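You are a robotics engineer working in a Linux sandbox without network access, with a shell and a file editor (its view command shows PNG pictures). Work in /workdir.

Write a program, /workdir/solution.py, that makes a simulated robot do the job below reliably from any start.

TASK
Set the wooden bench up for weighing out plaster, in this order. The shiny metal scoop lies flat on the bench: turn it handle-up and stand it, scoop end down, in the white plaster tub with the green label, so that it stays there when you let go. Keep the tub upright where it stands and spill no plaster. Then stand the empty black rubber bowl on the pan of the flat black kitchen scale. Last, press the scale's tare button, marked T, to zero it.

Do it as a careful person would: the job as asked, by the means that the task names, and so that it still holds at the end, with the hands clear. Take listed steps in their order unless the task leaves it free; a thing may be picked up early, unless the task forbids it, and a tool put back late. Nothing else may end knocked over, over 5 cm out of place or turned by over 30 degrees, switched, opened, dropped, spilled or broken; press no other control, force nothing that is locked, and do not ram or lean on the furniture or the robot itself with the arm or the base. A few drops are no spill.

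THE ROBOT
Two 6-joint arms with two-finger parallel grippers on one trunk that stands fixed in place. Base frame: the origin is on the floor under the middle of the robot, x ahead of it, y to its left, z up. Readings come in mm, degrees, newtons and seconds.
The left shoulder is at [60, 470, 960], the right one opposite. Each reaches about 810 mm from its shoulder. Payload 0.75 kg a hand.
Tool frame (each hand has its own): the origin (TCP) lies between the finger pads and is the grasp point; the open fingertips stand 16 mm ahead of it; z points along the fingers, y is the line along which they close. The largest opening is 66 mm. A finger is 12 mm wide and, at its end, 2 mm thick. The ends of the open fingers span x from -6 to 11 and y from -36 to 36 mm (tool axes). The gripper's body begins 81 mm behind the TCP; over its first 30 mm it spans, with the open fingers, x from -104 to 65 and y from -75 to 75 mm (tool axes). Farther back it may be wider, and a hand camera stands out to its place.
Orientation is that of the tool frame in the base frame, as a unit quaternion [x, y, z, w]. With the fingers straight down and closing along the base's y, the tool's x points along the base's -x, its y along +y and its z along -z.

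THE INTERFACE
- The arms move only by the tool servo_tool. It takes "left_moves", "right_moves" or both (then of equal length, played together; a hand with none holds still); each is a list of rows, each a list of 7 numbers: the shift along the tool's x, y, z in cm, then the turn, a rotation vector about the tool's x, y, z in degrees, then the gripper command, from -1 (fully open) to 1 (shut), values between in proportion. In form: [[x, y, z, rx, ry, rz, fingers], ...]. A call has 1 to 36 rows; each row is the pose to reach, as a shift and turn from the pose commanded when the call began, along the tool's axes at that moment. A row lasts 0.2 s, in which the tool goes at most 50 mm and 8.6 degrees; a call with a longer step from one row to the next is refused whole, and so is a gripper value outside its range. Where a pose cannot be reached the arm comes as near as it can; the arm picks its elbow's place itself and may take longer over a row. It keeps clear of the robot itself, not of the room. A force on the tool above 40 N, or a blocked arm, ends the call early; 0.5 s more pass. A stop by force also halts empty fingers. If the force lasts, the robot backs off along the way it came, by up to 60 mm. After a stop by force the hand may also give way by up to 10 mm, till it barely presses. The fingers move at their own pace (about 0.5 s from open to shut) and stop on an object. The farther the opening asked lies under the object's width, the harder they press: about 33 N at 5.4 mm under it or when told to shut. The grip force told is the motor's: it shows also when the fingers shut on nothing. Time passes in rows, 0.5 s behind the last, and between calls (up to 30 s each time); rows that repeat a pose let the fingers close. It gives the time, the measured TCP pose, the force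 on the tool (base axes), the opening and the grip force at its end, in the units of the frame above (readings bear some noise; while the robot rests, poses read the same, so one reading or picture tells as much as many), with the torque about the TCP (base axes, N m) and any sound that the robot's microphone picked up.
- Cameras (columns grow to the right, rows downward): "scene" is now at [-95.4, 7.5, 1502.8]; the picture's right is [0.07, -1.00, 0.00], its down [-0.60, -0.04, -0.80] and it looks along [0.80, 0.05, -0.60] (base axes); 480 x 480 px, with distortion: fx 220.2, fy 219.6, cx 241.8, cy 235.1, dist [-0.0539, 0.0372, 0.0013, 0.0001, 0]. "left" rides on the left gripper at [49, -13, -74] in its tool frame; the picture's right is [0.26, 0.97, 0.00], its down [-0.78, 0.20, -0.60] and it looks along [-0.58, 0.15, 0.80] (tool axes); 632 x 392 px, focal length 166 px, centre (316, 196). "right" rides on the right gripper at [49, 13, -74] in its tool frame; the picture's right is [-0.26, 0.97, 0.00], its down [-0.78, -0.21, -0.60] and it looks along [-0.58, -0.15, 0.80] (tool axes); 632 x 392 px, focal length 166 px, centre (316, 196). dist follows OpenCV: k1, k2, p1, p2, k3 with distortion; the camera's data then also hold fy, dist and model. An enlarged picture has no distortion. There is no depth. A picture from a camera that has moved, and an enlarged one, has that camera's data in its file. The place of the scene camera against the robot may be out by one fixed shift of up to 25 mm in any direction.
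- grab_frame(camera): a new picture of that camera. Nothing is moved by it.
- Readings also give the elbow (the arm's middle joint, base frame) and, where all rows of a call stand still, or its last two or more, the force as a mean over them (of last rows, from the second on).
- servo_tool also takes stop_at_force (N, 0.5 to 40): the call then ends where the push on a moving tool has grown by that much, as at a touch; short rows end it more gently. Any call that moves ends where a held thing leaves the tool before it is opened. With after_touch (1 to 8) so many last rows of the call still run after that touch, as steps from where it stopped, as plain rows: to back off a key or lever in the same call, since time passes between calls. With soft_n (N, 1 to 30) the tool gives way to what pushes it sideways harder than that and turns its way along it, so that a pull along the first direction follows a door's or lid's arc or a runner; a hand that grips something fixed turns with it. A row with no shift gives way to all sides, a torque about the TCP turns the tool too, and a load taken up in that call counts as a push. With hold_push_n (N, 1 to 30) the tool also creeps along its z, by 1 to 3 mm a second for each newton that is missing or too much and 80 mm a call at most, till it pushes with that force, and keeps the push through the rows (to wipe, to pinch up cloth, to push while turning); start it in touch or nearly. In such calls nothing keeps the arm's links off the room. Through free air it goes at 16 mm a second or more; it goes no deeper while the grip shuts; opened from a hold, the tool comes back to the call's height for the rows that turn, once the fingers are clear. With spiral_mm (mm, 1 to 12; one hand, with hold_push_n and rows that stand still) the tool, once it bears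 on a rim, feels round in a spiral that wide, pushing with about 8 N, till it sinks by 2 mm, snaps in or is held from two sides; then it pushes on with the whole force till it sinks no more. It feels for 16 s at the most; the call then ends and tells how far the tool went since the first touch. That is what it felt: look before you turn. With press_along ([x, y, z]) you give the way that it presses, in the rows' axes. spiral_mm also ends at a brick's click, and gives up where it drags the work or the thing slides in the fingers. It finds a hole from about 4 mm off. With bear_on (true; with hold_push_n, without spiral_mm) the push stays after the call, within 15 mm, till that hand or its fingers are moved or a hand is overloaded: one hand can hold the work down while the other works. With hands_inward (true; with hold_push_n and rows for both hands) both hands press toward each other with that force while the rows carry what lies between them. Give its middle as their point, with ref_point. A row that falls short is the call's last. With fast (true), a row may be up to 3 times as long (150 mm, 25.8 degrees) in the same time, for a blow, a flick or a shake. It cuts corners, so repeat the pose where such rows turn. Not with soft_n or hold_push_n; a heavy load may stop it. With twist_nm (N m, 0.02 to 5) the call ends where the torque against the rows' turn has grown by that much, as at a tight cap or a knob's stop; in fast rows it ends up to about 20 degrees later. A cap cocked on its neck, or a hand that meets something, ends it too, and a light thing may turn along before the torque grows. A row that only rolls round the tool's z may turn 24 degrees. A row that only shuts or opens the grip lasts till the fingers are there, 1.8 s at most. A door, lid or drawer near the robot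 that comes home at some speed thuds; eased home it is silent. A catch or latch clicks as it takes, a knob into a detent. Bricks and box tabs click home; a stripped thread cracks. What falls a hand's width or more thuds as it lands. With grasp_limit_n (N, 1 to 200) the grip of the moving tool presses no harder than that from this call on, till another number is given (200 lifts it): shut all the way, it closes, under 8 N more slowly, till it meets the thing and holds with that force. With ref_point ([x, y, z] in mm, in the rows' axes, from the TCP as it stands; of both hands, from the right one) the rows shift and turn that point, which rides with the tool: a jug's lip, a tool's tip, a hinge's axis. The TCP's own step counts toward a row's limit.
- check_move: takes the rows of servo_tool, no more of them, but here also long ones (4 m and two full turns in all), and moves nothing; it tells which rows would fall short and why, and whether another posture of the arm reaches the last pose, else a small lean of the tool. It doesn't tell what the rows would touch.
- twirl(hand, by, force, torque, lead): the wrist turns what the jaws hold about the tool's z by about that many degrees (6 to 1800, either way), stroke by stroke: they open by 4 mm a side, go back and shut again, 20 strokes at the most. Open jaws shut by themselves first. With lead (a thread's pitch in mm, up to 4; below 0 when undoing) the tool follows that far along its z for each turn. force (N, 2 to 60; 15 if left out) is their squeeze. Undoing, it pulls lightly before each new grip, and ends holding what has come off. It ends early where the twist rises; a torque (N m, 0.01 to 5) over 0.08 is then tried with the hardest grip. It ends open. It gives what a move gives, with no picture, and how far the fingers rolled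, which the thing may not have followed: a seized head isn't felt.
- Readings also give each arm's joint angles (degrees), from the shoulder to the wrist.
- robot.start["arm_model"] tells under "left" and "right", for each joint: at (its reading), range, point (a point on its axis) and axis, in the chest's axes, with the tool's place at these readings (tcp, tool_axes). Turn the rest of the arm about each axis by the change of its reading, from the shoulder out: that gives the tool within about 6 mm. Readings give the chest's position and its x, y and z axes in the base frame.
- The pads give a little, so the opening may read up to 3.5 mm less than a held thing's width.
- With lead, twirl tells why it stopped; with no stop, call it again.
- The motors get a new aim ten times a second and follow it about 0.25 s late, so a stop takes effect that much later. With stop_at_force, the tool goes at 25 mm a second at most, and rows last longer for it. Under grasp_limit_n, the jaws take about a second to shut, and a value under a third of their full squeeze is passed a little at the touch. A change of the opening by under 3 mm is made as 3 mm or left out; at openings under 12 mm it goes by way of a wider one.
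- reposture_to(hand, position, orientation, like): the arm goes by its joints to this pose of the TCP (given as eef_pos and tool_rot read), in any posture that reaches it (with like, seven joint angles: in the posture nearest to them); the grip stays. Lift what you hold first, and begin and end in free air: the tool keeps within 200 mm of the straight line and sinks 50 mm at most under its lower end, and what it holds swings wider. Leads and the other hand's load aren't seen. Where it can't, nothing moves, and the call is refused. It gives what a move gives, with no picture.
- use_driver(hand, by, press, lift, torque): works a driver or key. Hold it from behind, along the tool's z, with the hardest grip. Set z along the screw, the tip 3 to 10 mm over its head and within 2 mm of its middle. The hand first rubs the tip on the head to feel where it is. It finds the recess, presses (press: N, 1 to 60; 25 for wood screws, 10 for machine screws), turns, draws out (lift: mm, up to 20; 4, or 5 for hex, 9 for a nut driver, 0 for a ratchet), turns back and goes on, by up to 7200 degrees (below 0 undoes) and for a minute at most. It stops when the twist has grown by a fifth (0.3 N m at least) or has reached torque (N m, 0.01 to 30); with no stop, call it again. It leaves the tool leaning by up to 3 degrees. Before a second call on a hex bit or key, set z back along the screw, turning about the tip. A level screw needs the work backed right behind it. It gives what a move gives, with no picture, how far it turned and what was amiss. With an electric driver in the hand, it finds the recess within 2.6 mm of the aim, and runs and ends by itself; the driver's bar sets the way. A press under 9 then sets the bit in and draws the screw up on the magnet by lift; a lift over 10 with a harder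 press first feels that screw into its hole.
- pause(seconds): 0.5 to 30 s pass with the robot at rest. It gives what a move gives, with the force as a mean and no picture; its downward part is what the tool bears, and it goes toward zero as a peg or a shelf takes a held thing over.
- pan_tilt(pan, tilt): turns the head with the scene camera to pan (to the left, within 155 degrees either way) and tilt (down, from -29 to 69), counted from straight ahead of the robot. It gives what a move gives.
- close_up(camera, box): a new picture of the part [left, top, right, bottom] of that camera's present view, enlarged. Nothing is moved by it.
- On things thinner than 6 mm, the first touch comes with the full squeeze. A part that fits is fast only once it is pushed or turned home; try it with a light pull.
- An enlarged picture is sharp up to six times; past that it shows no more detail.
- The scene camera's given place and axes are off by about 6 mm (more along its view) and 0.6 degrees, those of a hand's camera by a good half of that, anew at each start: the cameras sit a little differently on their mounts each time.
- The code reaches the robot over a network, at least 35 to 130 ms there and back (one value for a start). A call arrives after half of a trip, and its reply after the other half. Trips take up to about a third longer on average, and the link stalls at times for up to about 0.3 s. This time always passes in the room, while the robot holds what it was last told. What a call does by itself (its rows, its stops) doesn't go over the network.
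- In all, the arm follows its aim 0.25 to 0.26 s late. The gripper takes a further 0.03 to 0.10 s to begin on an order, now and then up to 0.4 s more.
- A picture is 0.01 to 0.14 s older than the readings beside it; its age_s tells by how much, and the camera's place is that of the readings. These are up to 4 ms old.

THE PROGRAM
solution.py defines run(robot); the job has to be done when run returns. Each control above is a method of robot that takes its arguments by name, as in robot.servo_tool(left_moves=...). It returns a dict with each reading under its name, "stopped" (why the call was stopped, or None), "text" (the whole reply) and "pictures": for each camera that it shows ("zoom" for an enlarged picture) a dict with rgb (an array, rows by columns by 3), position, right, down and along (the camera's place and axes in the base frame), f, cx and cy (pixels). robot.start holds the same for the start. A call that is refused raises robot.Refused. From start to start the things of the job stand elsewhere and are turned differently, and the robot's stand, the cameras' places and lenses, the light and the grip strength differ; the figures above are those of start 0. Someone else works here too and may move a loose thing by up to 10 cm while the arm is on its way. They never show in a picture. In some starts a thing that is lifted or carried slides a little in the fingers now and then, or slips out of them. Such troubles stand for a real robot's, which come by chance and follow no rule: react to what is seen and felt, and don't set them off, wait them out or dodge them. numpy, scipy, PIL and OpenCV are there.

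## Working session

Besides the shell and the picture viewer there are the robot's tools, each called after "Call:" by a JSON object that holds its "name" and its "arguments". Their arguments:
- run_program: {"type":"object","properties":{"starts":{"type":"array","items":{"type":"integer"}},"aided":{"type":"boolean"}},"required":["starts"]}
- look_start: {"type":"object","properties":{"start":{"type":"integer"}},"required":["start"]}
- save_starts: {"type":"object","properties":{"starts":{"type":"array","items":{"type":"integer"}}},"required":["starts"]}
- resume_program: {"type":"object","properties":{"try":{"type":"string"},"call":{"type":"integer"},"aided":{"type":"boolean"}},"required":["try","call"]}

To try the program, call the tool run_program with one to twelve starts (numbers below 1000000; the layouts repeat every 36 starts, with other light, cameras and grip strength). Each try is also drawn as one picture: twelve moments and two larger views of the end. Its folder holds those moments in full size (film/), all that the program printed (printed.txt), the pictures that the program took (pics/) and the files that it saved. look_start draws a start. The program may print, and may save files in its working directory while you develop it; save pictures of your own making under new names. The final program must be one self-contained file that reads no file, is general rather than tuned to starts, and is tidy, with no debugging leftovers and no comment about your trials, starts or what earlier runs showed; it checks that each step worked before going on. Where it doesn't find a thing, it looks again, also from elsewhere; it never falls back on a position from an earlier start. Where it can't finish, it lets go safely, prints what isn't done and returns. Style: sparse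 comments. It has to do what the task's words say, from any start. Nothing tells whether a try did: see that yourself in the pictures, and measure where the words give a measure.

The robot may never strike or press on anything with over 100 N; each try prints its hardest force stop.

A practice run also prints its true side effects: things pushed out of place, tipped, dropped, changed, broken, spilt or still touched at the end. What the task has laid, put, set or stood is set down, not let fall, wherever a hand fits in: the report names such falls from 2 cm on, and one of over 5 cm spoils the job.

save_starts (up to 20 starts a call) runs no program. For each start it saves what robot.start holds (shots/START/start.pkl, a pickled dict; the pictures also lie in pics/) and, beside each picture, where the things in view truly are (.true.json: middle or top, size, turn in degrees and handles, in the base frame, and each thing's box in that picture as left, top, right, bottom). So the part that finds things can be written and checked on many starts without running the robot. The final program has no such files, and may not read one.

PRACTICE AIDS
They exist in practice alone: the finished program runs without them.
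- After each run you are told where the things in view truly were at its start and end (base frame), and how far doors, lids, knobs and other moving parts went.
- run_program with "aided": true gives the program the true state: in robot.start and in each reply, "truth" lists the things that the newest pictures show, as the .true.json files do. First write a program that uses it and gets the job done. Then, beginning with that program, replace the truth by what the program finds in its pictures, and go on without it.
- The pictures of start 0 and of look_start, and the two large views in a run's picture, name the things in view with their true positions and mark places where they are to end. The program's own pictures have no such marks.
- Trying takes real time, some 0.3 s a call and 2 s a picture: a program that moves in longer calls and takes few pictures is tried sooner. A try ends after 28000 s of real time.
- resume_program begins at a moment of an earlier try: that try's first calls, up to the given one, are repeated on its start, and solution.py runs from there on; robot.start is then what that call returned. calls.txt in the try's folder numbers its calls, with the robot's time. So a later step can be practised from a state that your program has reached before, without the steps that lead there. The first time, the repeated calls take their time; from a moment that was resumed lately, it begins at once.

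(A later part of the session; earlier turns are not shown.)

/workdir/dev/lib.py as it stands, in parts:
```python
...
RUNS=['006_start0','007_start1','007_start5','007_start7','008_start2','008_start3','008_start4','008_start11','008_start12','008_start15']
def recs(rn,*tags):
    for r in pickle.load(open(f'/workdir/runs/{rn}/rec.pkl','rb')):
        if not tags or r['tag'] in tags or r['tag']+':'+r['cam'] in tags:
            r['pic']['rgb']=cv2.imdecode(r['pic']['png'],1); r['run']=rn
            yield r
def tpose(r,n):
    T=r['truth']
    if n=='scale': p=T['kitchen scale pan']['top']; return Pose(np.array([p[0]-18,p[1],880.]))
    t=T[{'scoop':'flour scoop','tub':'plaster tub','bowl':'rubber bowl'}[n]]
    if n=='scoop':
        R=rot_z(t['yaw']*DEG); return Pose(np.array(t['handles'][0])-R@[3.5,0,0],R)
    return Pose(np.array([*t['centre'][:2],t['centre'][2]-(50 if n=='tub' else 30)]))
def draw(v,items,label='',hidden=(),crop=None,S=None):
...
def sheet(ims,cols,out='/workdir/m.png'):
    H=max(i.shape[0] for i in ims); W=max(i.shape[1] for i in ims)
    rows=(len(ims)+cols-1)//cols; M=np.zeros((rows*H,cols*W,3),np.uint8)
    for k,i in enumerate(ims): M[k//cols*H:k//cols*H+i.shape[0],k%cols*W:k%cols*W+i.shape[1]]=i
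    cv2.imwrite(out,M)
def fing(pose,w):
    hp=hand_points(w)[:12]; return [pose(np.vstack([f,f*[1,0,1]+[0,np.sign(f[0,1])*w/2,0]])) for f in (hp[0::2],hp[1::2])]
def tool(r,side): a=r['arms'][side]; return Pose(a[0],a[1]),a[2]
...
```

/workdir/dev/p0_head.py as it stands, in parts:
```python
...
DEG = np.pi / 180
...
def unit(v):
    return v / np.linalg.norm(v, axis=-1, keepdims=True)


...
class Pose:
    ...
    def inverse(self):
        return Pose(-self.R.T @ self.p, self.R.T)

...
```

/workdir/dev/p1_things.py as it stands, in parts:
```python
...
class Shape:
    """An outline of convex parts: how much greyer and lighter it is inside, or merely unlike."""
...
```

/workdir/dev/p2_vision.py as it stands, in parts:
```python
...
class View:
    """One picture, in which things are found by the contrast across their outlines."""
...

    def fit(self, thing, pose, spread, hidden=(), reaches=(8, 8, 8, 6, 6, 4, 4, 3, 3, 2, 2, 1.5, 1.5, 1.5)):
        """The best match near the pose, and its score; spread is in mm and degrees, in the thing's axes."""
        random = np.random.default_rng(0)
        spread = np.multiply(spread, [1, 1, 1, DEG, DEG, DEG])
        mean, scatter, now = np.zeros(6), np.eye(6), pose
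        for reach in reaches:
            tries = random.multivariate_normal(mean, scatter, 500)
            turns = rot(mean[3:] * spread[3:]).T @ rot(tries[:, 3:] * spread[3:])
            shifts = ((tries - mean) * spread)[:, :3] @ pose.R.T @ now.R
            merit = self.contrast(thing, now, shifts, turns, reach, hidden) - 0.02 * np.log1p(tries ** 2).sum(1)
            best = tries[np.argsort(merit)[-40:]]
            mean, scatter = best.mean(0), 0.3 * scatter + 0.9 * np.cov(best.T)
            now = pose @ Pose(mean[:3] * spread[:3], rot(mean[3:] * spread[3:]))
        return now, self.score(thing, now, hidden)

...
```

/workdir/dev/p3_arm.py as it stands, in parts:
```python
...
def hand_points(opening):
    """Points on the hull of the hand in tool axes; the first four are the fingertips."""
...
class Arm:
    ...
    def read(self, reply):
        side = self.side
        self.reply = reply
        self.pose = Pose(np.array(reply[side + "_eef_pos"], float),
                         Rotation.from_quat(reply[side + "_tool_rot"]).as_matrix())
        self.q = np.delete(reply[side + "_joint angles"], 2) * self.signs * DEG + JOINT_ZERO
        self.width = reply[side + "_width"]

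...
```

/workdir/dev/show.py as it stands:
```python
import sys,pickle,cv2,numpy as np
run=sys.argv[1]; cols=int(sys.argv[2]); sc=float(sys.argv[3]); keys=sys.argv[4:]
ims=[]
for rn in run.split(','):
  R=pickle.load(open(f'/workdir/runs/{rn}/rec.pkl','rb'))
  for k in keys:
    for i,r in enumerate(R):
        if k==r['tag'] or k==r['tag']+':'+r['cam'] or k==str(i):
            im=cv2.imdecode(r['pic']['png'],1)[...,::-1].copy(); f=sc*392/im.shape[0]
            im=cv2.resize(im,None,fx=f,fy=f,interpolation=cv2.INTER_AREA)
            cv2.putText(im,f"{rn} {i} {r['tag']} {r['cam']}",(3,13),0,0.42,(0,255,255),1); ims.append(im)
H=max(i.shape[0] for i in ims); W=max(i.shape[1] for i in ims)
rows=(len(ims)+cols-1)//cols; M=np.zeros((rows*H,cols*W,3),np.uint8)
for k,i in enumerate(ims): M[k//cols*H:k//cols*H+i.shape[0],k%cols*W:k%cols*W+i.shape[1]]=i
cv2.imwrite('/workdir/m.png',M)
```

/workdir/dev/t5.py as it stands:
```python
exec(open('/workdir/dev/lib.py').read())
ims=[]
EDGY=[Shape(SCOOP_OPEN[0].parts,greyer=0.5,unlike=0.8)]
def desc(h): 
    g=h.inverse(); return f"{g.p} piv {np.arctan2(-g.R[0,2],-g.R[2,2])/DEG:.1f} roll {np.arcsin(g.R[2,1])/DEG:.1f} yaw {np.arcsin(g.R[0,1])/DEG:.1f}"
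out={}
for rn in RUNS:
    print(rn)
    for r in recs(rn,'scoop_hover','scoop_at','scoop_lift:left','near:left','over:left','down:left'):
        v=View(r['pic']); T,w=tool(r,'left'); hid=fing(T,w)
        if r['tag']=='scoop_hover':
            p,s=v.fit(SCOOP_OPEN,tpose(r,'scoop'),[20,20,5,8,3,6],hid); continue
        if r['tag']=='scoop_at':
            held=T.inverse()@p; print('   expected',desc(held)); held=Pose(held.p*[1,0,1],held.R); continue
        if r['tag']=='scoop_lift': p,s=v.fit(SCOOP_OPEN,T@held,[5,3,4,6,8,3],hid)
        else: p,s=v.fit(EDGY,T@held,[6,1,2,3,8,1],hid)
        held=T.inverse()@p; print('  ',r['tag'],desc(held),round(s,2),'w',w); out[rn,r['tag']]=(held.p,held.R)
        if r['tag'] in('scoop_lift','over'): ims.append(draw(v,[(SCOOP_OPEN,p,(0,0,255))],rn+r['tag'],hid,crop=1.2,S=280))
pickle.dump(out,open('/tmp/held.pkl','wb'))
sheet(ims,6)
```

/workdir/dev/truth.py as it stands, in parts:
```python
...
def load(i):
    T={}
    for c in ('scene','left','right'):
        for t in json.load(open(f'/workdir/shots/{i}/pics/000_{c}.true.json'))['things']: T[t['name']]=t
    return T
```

View /workdir/m.png

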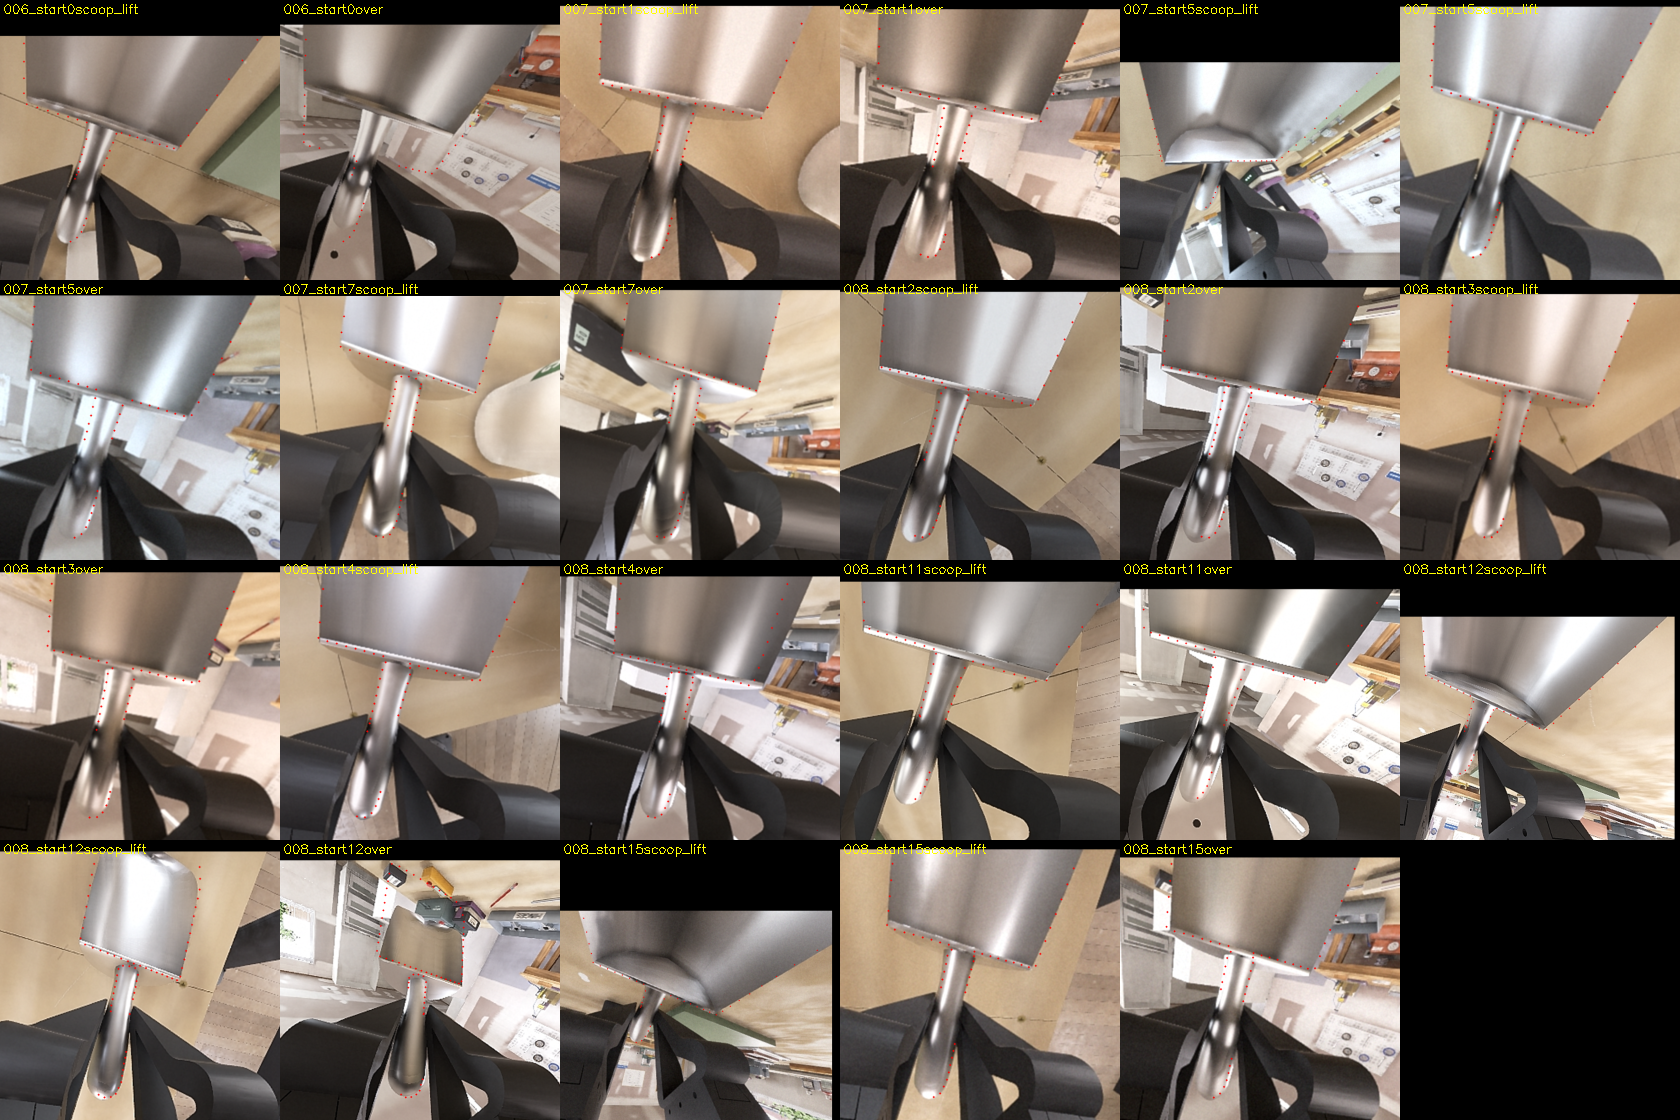

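```bash
cd /workdir/dev; python3 - <<'E'
s=open('p2_vision.py').read()
s=s.replace("def fit(self, thing, pose, spread, hidden=(), reaches=(8, 8, 8, 6, 6, 4, 4, 3, 3, 2, 2, 1.5, 1.5, 1.5)):","def fit(self, thing, pose, spread, hidden=(), coarse=8.0):")
s=s.replace("for reach in reaches:","for reach in np.clip(np.geomspace(1.4 * coarse, 1.2, 14), 1.5, coarse):")
open('p2_vision.py','w').write(s)
s=open('t5.py').read()
s=s.replace("EDGY=[Shape(SCOOP_OPEN[0].parts,greyer=0.5,unlike=0.8)]","EDGY=[Shape(SCOOP_OPEN[0].parts[:1],unlike=1.0)]")
s=s.replace("v.fit(EDGY,T@held,[6,1,2,3,8,1],hid)","v.fit(EDGY,T@held,[6,.5,1,1,8,.5],hid,2)")
s=s.replace("held=T.inverse()@p; print('   expected',desc(held));","held=T.inverse()@p;")
open('t5.py','w').write(s)
E
export OMP_NUM_THREADS=1 OPENBLAS_NUM_THREADS=1; python3 t5.py | cut -c1-90
```

```text
006_start0
   scoop_lift [-2.3 -0.8 -1.4] piv 1.5 roll 3.9 yaw -0.6 0.61 w 17.4
   near [ 7.5 -0.8 -2.4] piv 9.6 roll 4.0 yaw -0.3 0.71 w 17.4
   over [ 1.2 -0.5 -2.4] piv 10.8 roll 4.2 yaw -0.2 0.67 w 17.4
   down [ 1.4 -0.3 -2.4] piv 10.8 roll 4.3 yaw -0.3 0.69 w 17.4
007_start1
   scoop_lift [1.  1.1 4. ] piv 16.2 roll -8.0 yaw 2.6 0.62 w 17.1
   near [1.2 0.8 4. ] piv 15.7 roll -8.1 yaw 1.1 0.75 w 17.1
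   over [1.  0.9 4. ] piv 15.5 roll -8.1 yaw 1.4 0.74 w 17.1
   down [-1.9  0.8  4.1] piv 13.9 roll -8.1 yaw 1.5 0.65 w 16.8
007_start5
   scoop_lift [-5.2  0.3  0.1] piv -22.4 roll 20.1 yaw -0.8 0.57 w 17.6
   scoop_lift [-5.5  1.3  0.2] piv 13.8 roll -7.1 yaw -1.3 0.55 w 17.2
   near [-1.1  1.3  0.2] piv 13.4 roll -7.2 yaw -1.1 0.77 w 17.2
   over [-3.3  1.3  0.2] piv 12.6 roll -7.3 yaw -0.8 0.75 w 17.2
   down [-3.6  1.2  0.2] piv 12.7 roll -7.5 yaw -0.5 0.66 w 17.2
007_start7
   scoop_lift [-0.3  3.3 -7.7] piv 32.9 roll 2.1 yaw 1.1 0.58 w 16.1
   near [-0.8  3.1 -7.6] piv 36.1 roll 1.9 yaw 1.2 0.8 w 15.4
   over [-2.9  3.1 -7.6] piv 35.7 roll 1.8 yaw 1.1 0.71 w 15.4
   down [-3.9  3.  -7.6] piv 34.7 roll 1.7 yaw 1.1 0.77 w 15.4
008_start2
   scoop_lift [-0.9 -1.4  2.1] piv 17.4 roll -11.0 yaw 0.2 0.68 w 17.5
   near [ 2.7 -1.3  2. ] piv 19.9 roll -11.1 yaw 1.3 0.87 w 17.5
   over [-0.8 -1.4  2. ] piv 18.5 roll -11.3 yaw 1.6 0.85 w 17.5
   down [-0.9 -1.2  2. ] piv 18.3 roll -11.2 yaw 1.7 0.7 w 17.5
008_start3
   scoop_lift [-0.3 -1.5  5.1] piv 19.5 roll -5.9 yaw 0.5 0.57 w 16.8
   near [ 1.9 -1.4  5.1] piv 19.6 roll -6.1 yaw 1.4 0.85 w 16.8
   over [ 0.2 -1.4  5.1] piv 19.8 roll -6.2 yaw 1.5 0.83 w 16.8
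   down [ 0.2 -1.4  5.1] piv 19.1 roll -6.4 yaw 2.0 0.67 w 16.8
008_start4
   scoop_lift [-0.4 -1.5 -0.2] piv 18.5 roll -6.5 yaw 0.3 0.54 w 17.3
   near [-4.  -1.6 -0.1] piv 18.6 roll -6.7 yaw 0.4 0.81 w 16.3
   over [-2.9 -1.8 -0.1] piv 18.0 roll -6.9 yaw 0.4 0.79 w 16.3
   down [ 0.5 -1.8 -0. ] piv 13.3 roll -6.7 yaw 0.8 0.65 w 16.3
008_start11
   scoop_lift [ 4.9  0.4 -3.1] piv 6.0 roll -16.9 yaw -0.8 0.6 w 16.8
   near [10.   0.4 -2.9] piv 4.1 roll -16.9 yaw -0.3 0.9 w 16.8
   over [ 6.3  0.4 -2.8] piv 4.3 roll -16.9 yaw -0.5 0.9 w 16.8
   down [ 6.1  0.3 -2.8] piv 3.8 roll -16.8 yaw -0.5 0.87 w 16.8
008_start12
   scoop_lift [-5.4  0.2  3.3] piv -10.0 roll -19.9 yaw -1.1 0.65 w 18.0
   scoop_lift [-4.  -5.2 12.8] piv 37.3 roll 14.4 yaw 1.0 0.5 w 17.8
   near [-2.5 -5.4 13.9] piv 53.2 roll 13.6 yaw 4.7 0.64 w 17.5
   over [-4.2 -5.3 14. ] piv 52.9 roll 13.5 yaw 4.9 0.61 w 17.5
   down [-5.7 -5.4 15.5] piv 53.5 roll 13.6 yaw 5.0 0.52 w 17.5
008_start15
   scoop_lift [-1.8  2.1  4.9] piv -22.0 roll -9.4 yaw -1.6 0.69 w 19.2
   scoop_lift [-5.   1.6  1.6] piv 20.3 roll -1.0 yaw 0.9 0.67 w 15.8
   near [0.  1.4 1.6] piv 18.7 roll -1.0 yaw 0.7 0.68 w 15.8
   over [-2.8  1.5  1.7] piv 18.6 roll -1.1 yaw 0.7 0.69 w 15.8
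   down [0.  1.4 1.7] piv -0.5 roll -0.9 yaw 0.4 0.72 w 15.8
```

```bash
cd /workdir/dev; cat > t6.py <<'E'
exec(open('/workdir/dev/lib.py').read())
H=pickle.load(open('/tmp/held.pkl','rb')); ims=[]; E=[]
G,U=float(sys.argv[1]),float(sys.argv[2])
TH=[Shape(SCOOP[0].parts,greyer=G,unlike=U)]
def handhull(T,w): return fing(T,w)+[T(hand_points(w)[12:])]
for rn in RUNS:
    r=next(recs(rn,'s_tub_z')); t=tpose(r,'tub'); tub0,s=View(r['pic']).fit(TUB,t,[20,20,0,0,0,0])
    for r in recs(rn,'near_z:scene','over_z:scene'):
        T,w=tool(r,'left'); held=Pose(*H[rn,r['tag'][:-2]]); hid=handhull(T,w); pr=T@held
        v=View(r['pic']); p,s0=v.fit(TH,pr,[15,15,15,6,8,3],hid,10)
        ray=unit(p.p-v.eye); d=pr.p-p.p; d-=ray*(d@ray)
        v=View(r['pic'],d); p,s=v.fit(TH,Pose(pr.p,p.R),[2,2,2,6,5,2.5],hid,4)
        tub,st=v.fit(TUB,t,[20,20,0,0,0,0],[p(SCOOP[0].parts[0])])
        S=r['truth']['flour scoop']; c=np.array(S['centre']); h=np.array(S['handles'][0]); ax=unit(h-c-4.5*p.R[:,2])
        mid=c-60*ax; est=p([-122,0,-4.5]); e=(est-tub.p)-(mid-t.p); E.append(e)
        print(rn,r['tag'],'d',d,'s %.2f %.2f %.2f'%(s0,s,st),'tuberr',(tub.p-t.p)[:2],'scooperr',est-mid,'REL',e,'ang',np.cross(ax,p.R[:,0])/DEG)
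        ims.append(draw(v,[(TH,p,(0,0,255)),(TUB,tub,(255,0,0))],rn+r['tag'],hid,crop=1.1,S=330))
print(np.sqrt(np.mean(np.square(E),0)),np.median(np.abs(E),0))
sheet(ims,5)
E
export OMP_NUM_THREADS=1 OPENBLAS_NUM_THREADS=1; python3 t6.py 0.8 0.5
```

```text
006_start0 near_z d [ -7.    8.8 -12. ] s 0.42 0.41 0.83 tuberr [-28.2   7.7] scooperr [-10.2  12.5  -3.8] REL [18.   4.9 -3.8] ang [ 5.5  3.5 -0.1]
006_start0 over_z d [-1.8 -2.7 -5.4] s 0.51 0.49 0.88 tuberr [-13.9  -2.5] scooperr [-3.4  0.1 -3.8] REL [10.5  2.7 -3.8] ang [-0.6  0.5 -0. ]
007_start1 near_z d [-9.  26.5 -8.7] s 0.47 0.49 0.82 tuberr [-1.3 11.3] scooperr [ 0.5 13.2  3.4] REL [1.8 1.9 3.4] ang [ 4.1 -0.7 -0.1]
007_start1 over_z d [-5.4 17.9 -7.4] s 0.44 0.48 0.84 tuberr [3.8 2.9] scooperr [0.3 2.5 1.9] REL [-3.5 -0.3  1.9] ang [-1.3  0.1  0. ]
007_start5 near_z d [ -3.  -20.  -18.2] s 0.53 0.51 0.79 tuberr [-7.1  4.1] scooperr [ 1.8  6.3 -2.9] REL [ 8.9  2.2 -2.9] ang [ 5.  -4.1 -0.6]
007_start5 over_z d [ -1.7 -31.2 -14.8] s 0.53 0.52 0.85 tuberr [-1.8 -6.5] scooperr [-1.8 -5.6 -2.2] REL [-0.   0.9 -2.2] ang [ 0.1 -1.9 -0. ]
007_start7 near_z d [-8.2 23.8  0.8] s 0.41 0.42 0.84 tuberr [-15.6   4.2] scooperr [-1.6  5.9 12.6] REL [14.   1.7 12.6] ang [-0.6 -3.  -0.2]
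007_start7 over_z d [-1.6 25.8 10. ] s 0.42 0.45 0.82 tuberr [1.3 8.7] scooperr [-9.2  5.  12.9] REL [-10.5  -3.7  12.9] ang [-1.4  1.4  0.2]
008_start2 near_z d [-4.4  6.5 -6.7] s 0.44 0.44 0.74 tuberr [-7.1 21.9] scooperr [-0.2 27.4  4.1] REL [6.9 5.5 4.1] ang [13.   3.1  0.5]
008_start2 over_z d [  3.6 -14.9   0.9] s 0.49 0.44 0.81 tuberr [10.5  2.2] scooperr [8.5 3.  1.6] REL [-2.1  0.7  1.6] ang [ 1.1 -0.3  0.1]
008_start3 near_z d [  3.1 -18.9  -4.2] s 0.48 0.47 0.88 tuberr [-0.8 -4.1] scooperr [10.   0.5  1.9] REL [10.8  4.7  1.9] ang [-0.2 -2.   0.2]
008_start3 over_z d [  0.7 -16.9  -4. ] s 0.50 0.50 0.92 tuberr [-3.1 -2.1] scooperr [10.4  0.2  1.6] REL [13.5  2.3  1.6] ang [-0.7 -1.9  0.2]
008_start4 near_z d [ -8.9   9.1 -13.8] s 0.43 0.47 0.78 tuberr [-18.7  -9.1] scooperr [-2.5 -1.6 -6.3] REL [16.2  7.5 -6.3] ang [ 0.7 -1.1  0.2]
008_start4 over_z d [ -8.6 -19.  -36.7] s 0.45 0.39 0.50 tuberr [-41.2 -42.4] scooperr [-13.7  27.3  -7.9] REL [27.5 69.7 -7.9] ang [14.7  4.2 -1.2]
008_start11 near_z d [-3.8  9.7 -4.4] s 0.42 0.42 0.80 tuberr [-3.8  1.7] scooperr [ 5.8  6.3 -6.4] REL [ 9.6  4.6 -6.4] ang [ 1.8 -3.2  0.4]
008_start11 over_z d [ -7.    6.2 -15.1] s 0.47 0.51 0.82 tuberr [-21.8  -2.8] scooperr [-0.2  1.8 -7.1] REL [21.6  4.6 -7.1] ang [ 0.4 -0.6  0.1]
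008_start12 near_z d [  6.5 -11.7   7.7] s 0.36 0.37 0.77 tuberr [-10.1 -24.1] scooperr [-27.2  40.2 -45.1] REL [-17.1  64.3 -45.1] ang [28.8 15.1  1.5]
008_start12 over_z d [-0.1  0.5 -0.1] s 0.45 0.45 0.73 tuberr [-27.4 -13. ] scooperr [-10.8  -9.8  -6.7] REL [16.6  3.2 -6.7] ang [ 2.8  3.6 -2.5]
008_start15 near_z d [-12.1  31.6  -6.7] s 0.43 0.43 0.82 tuberr [ 4.8 23.1] scooperr [-2.9 24.3  8.1] REL [-7.7  1.2  8.1] ang [7.4 3.2 0. ]
008_start15 over_z d [  0.8 -23.8 -15.3] s 0.50 0.48 0.80 tuberr [  5.1 -34.8] scooperr [-6.2 35.   7.8] REL [-11.3  69.9   7.8] ang [11.4  5.2  0.2]
[13.3 26.5 11.9] [10.7  3.5  5.2]
```

View /workdir/m.png

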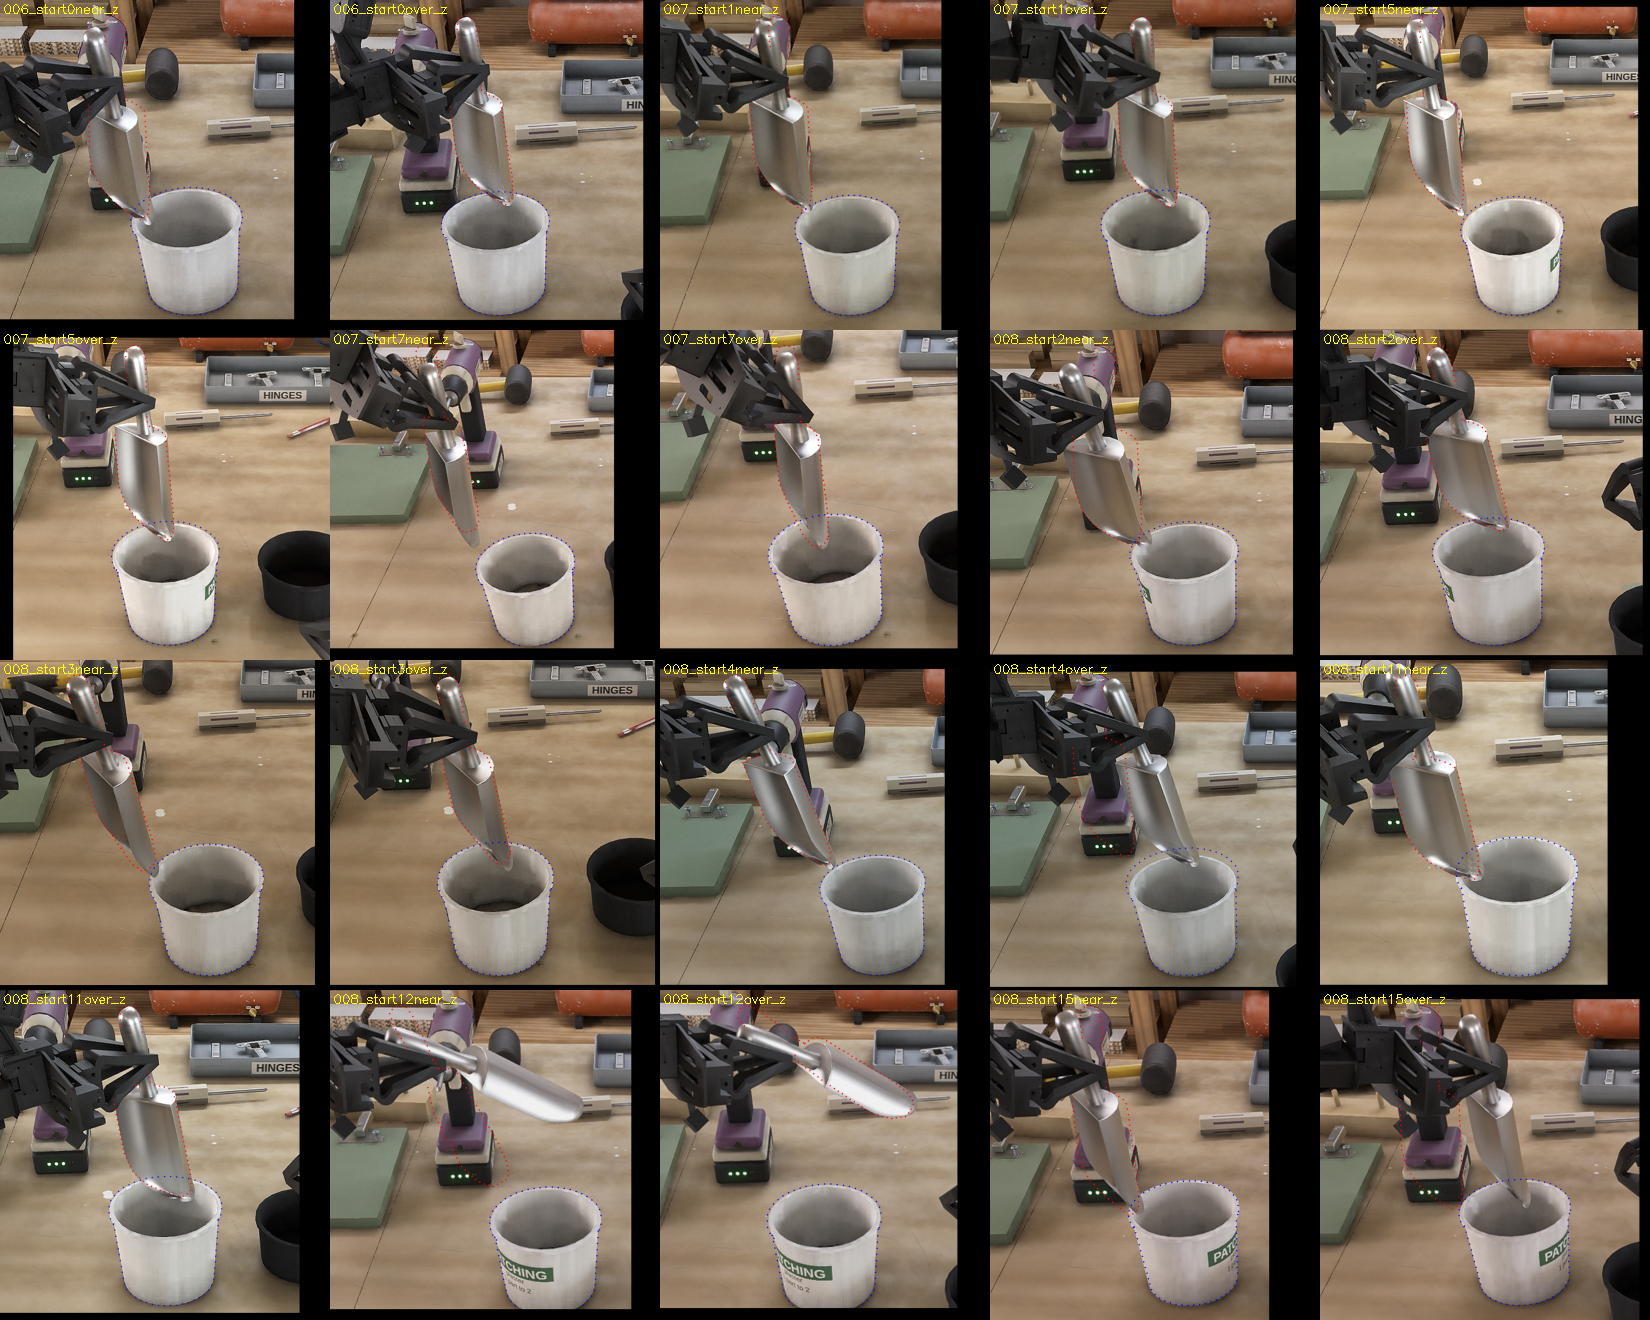

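```bash
cd /workdir/dev; python3 show.py 006_start0,007_start1,007_start5,008_start3,008_start4,008_start11,008_start15 5 0.53 bowl_hover bowl_lift:right bowl_over:right bowl_set tare_hover
```

```text
(no output)
```

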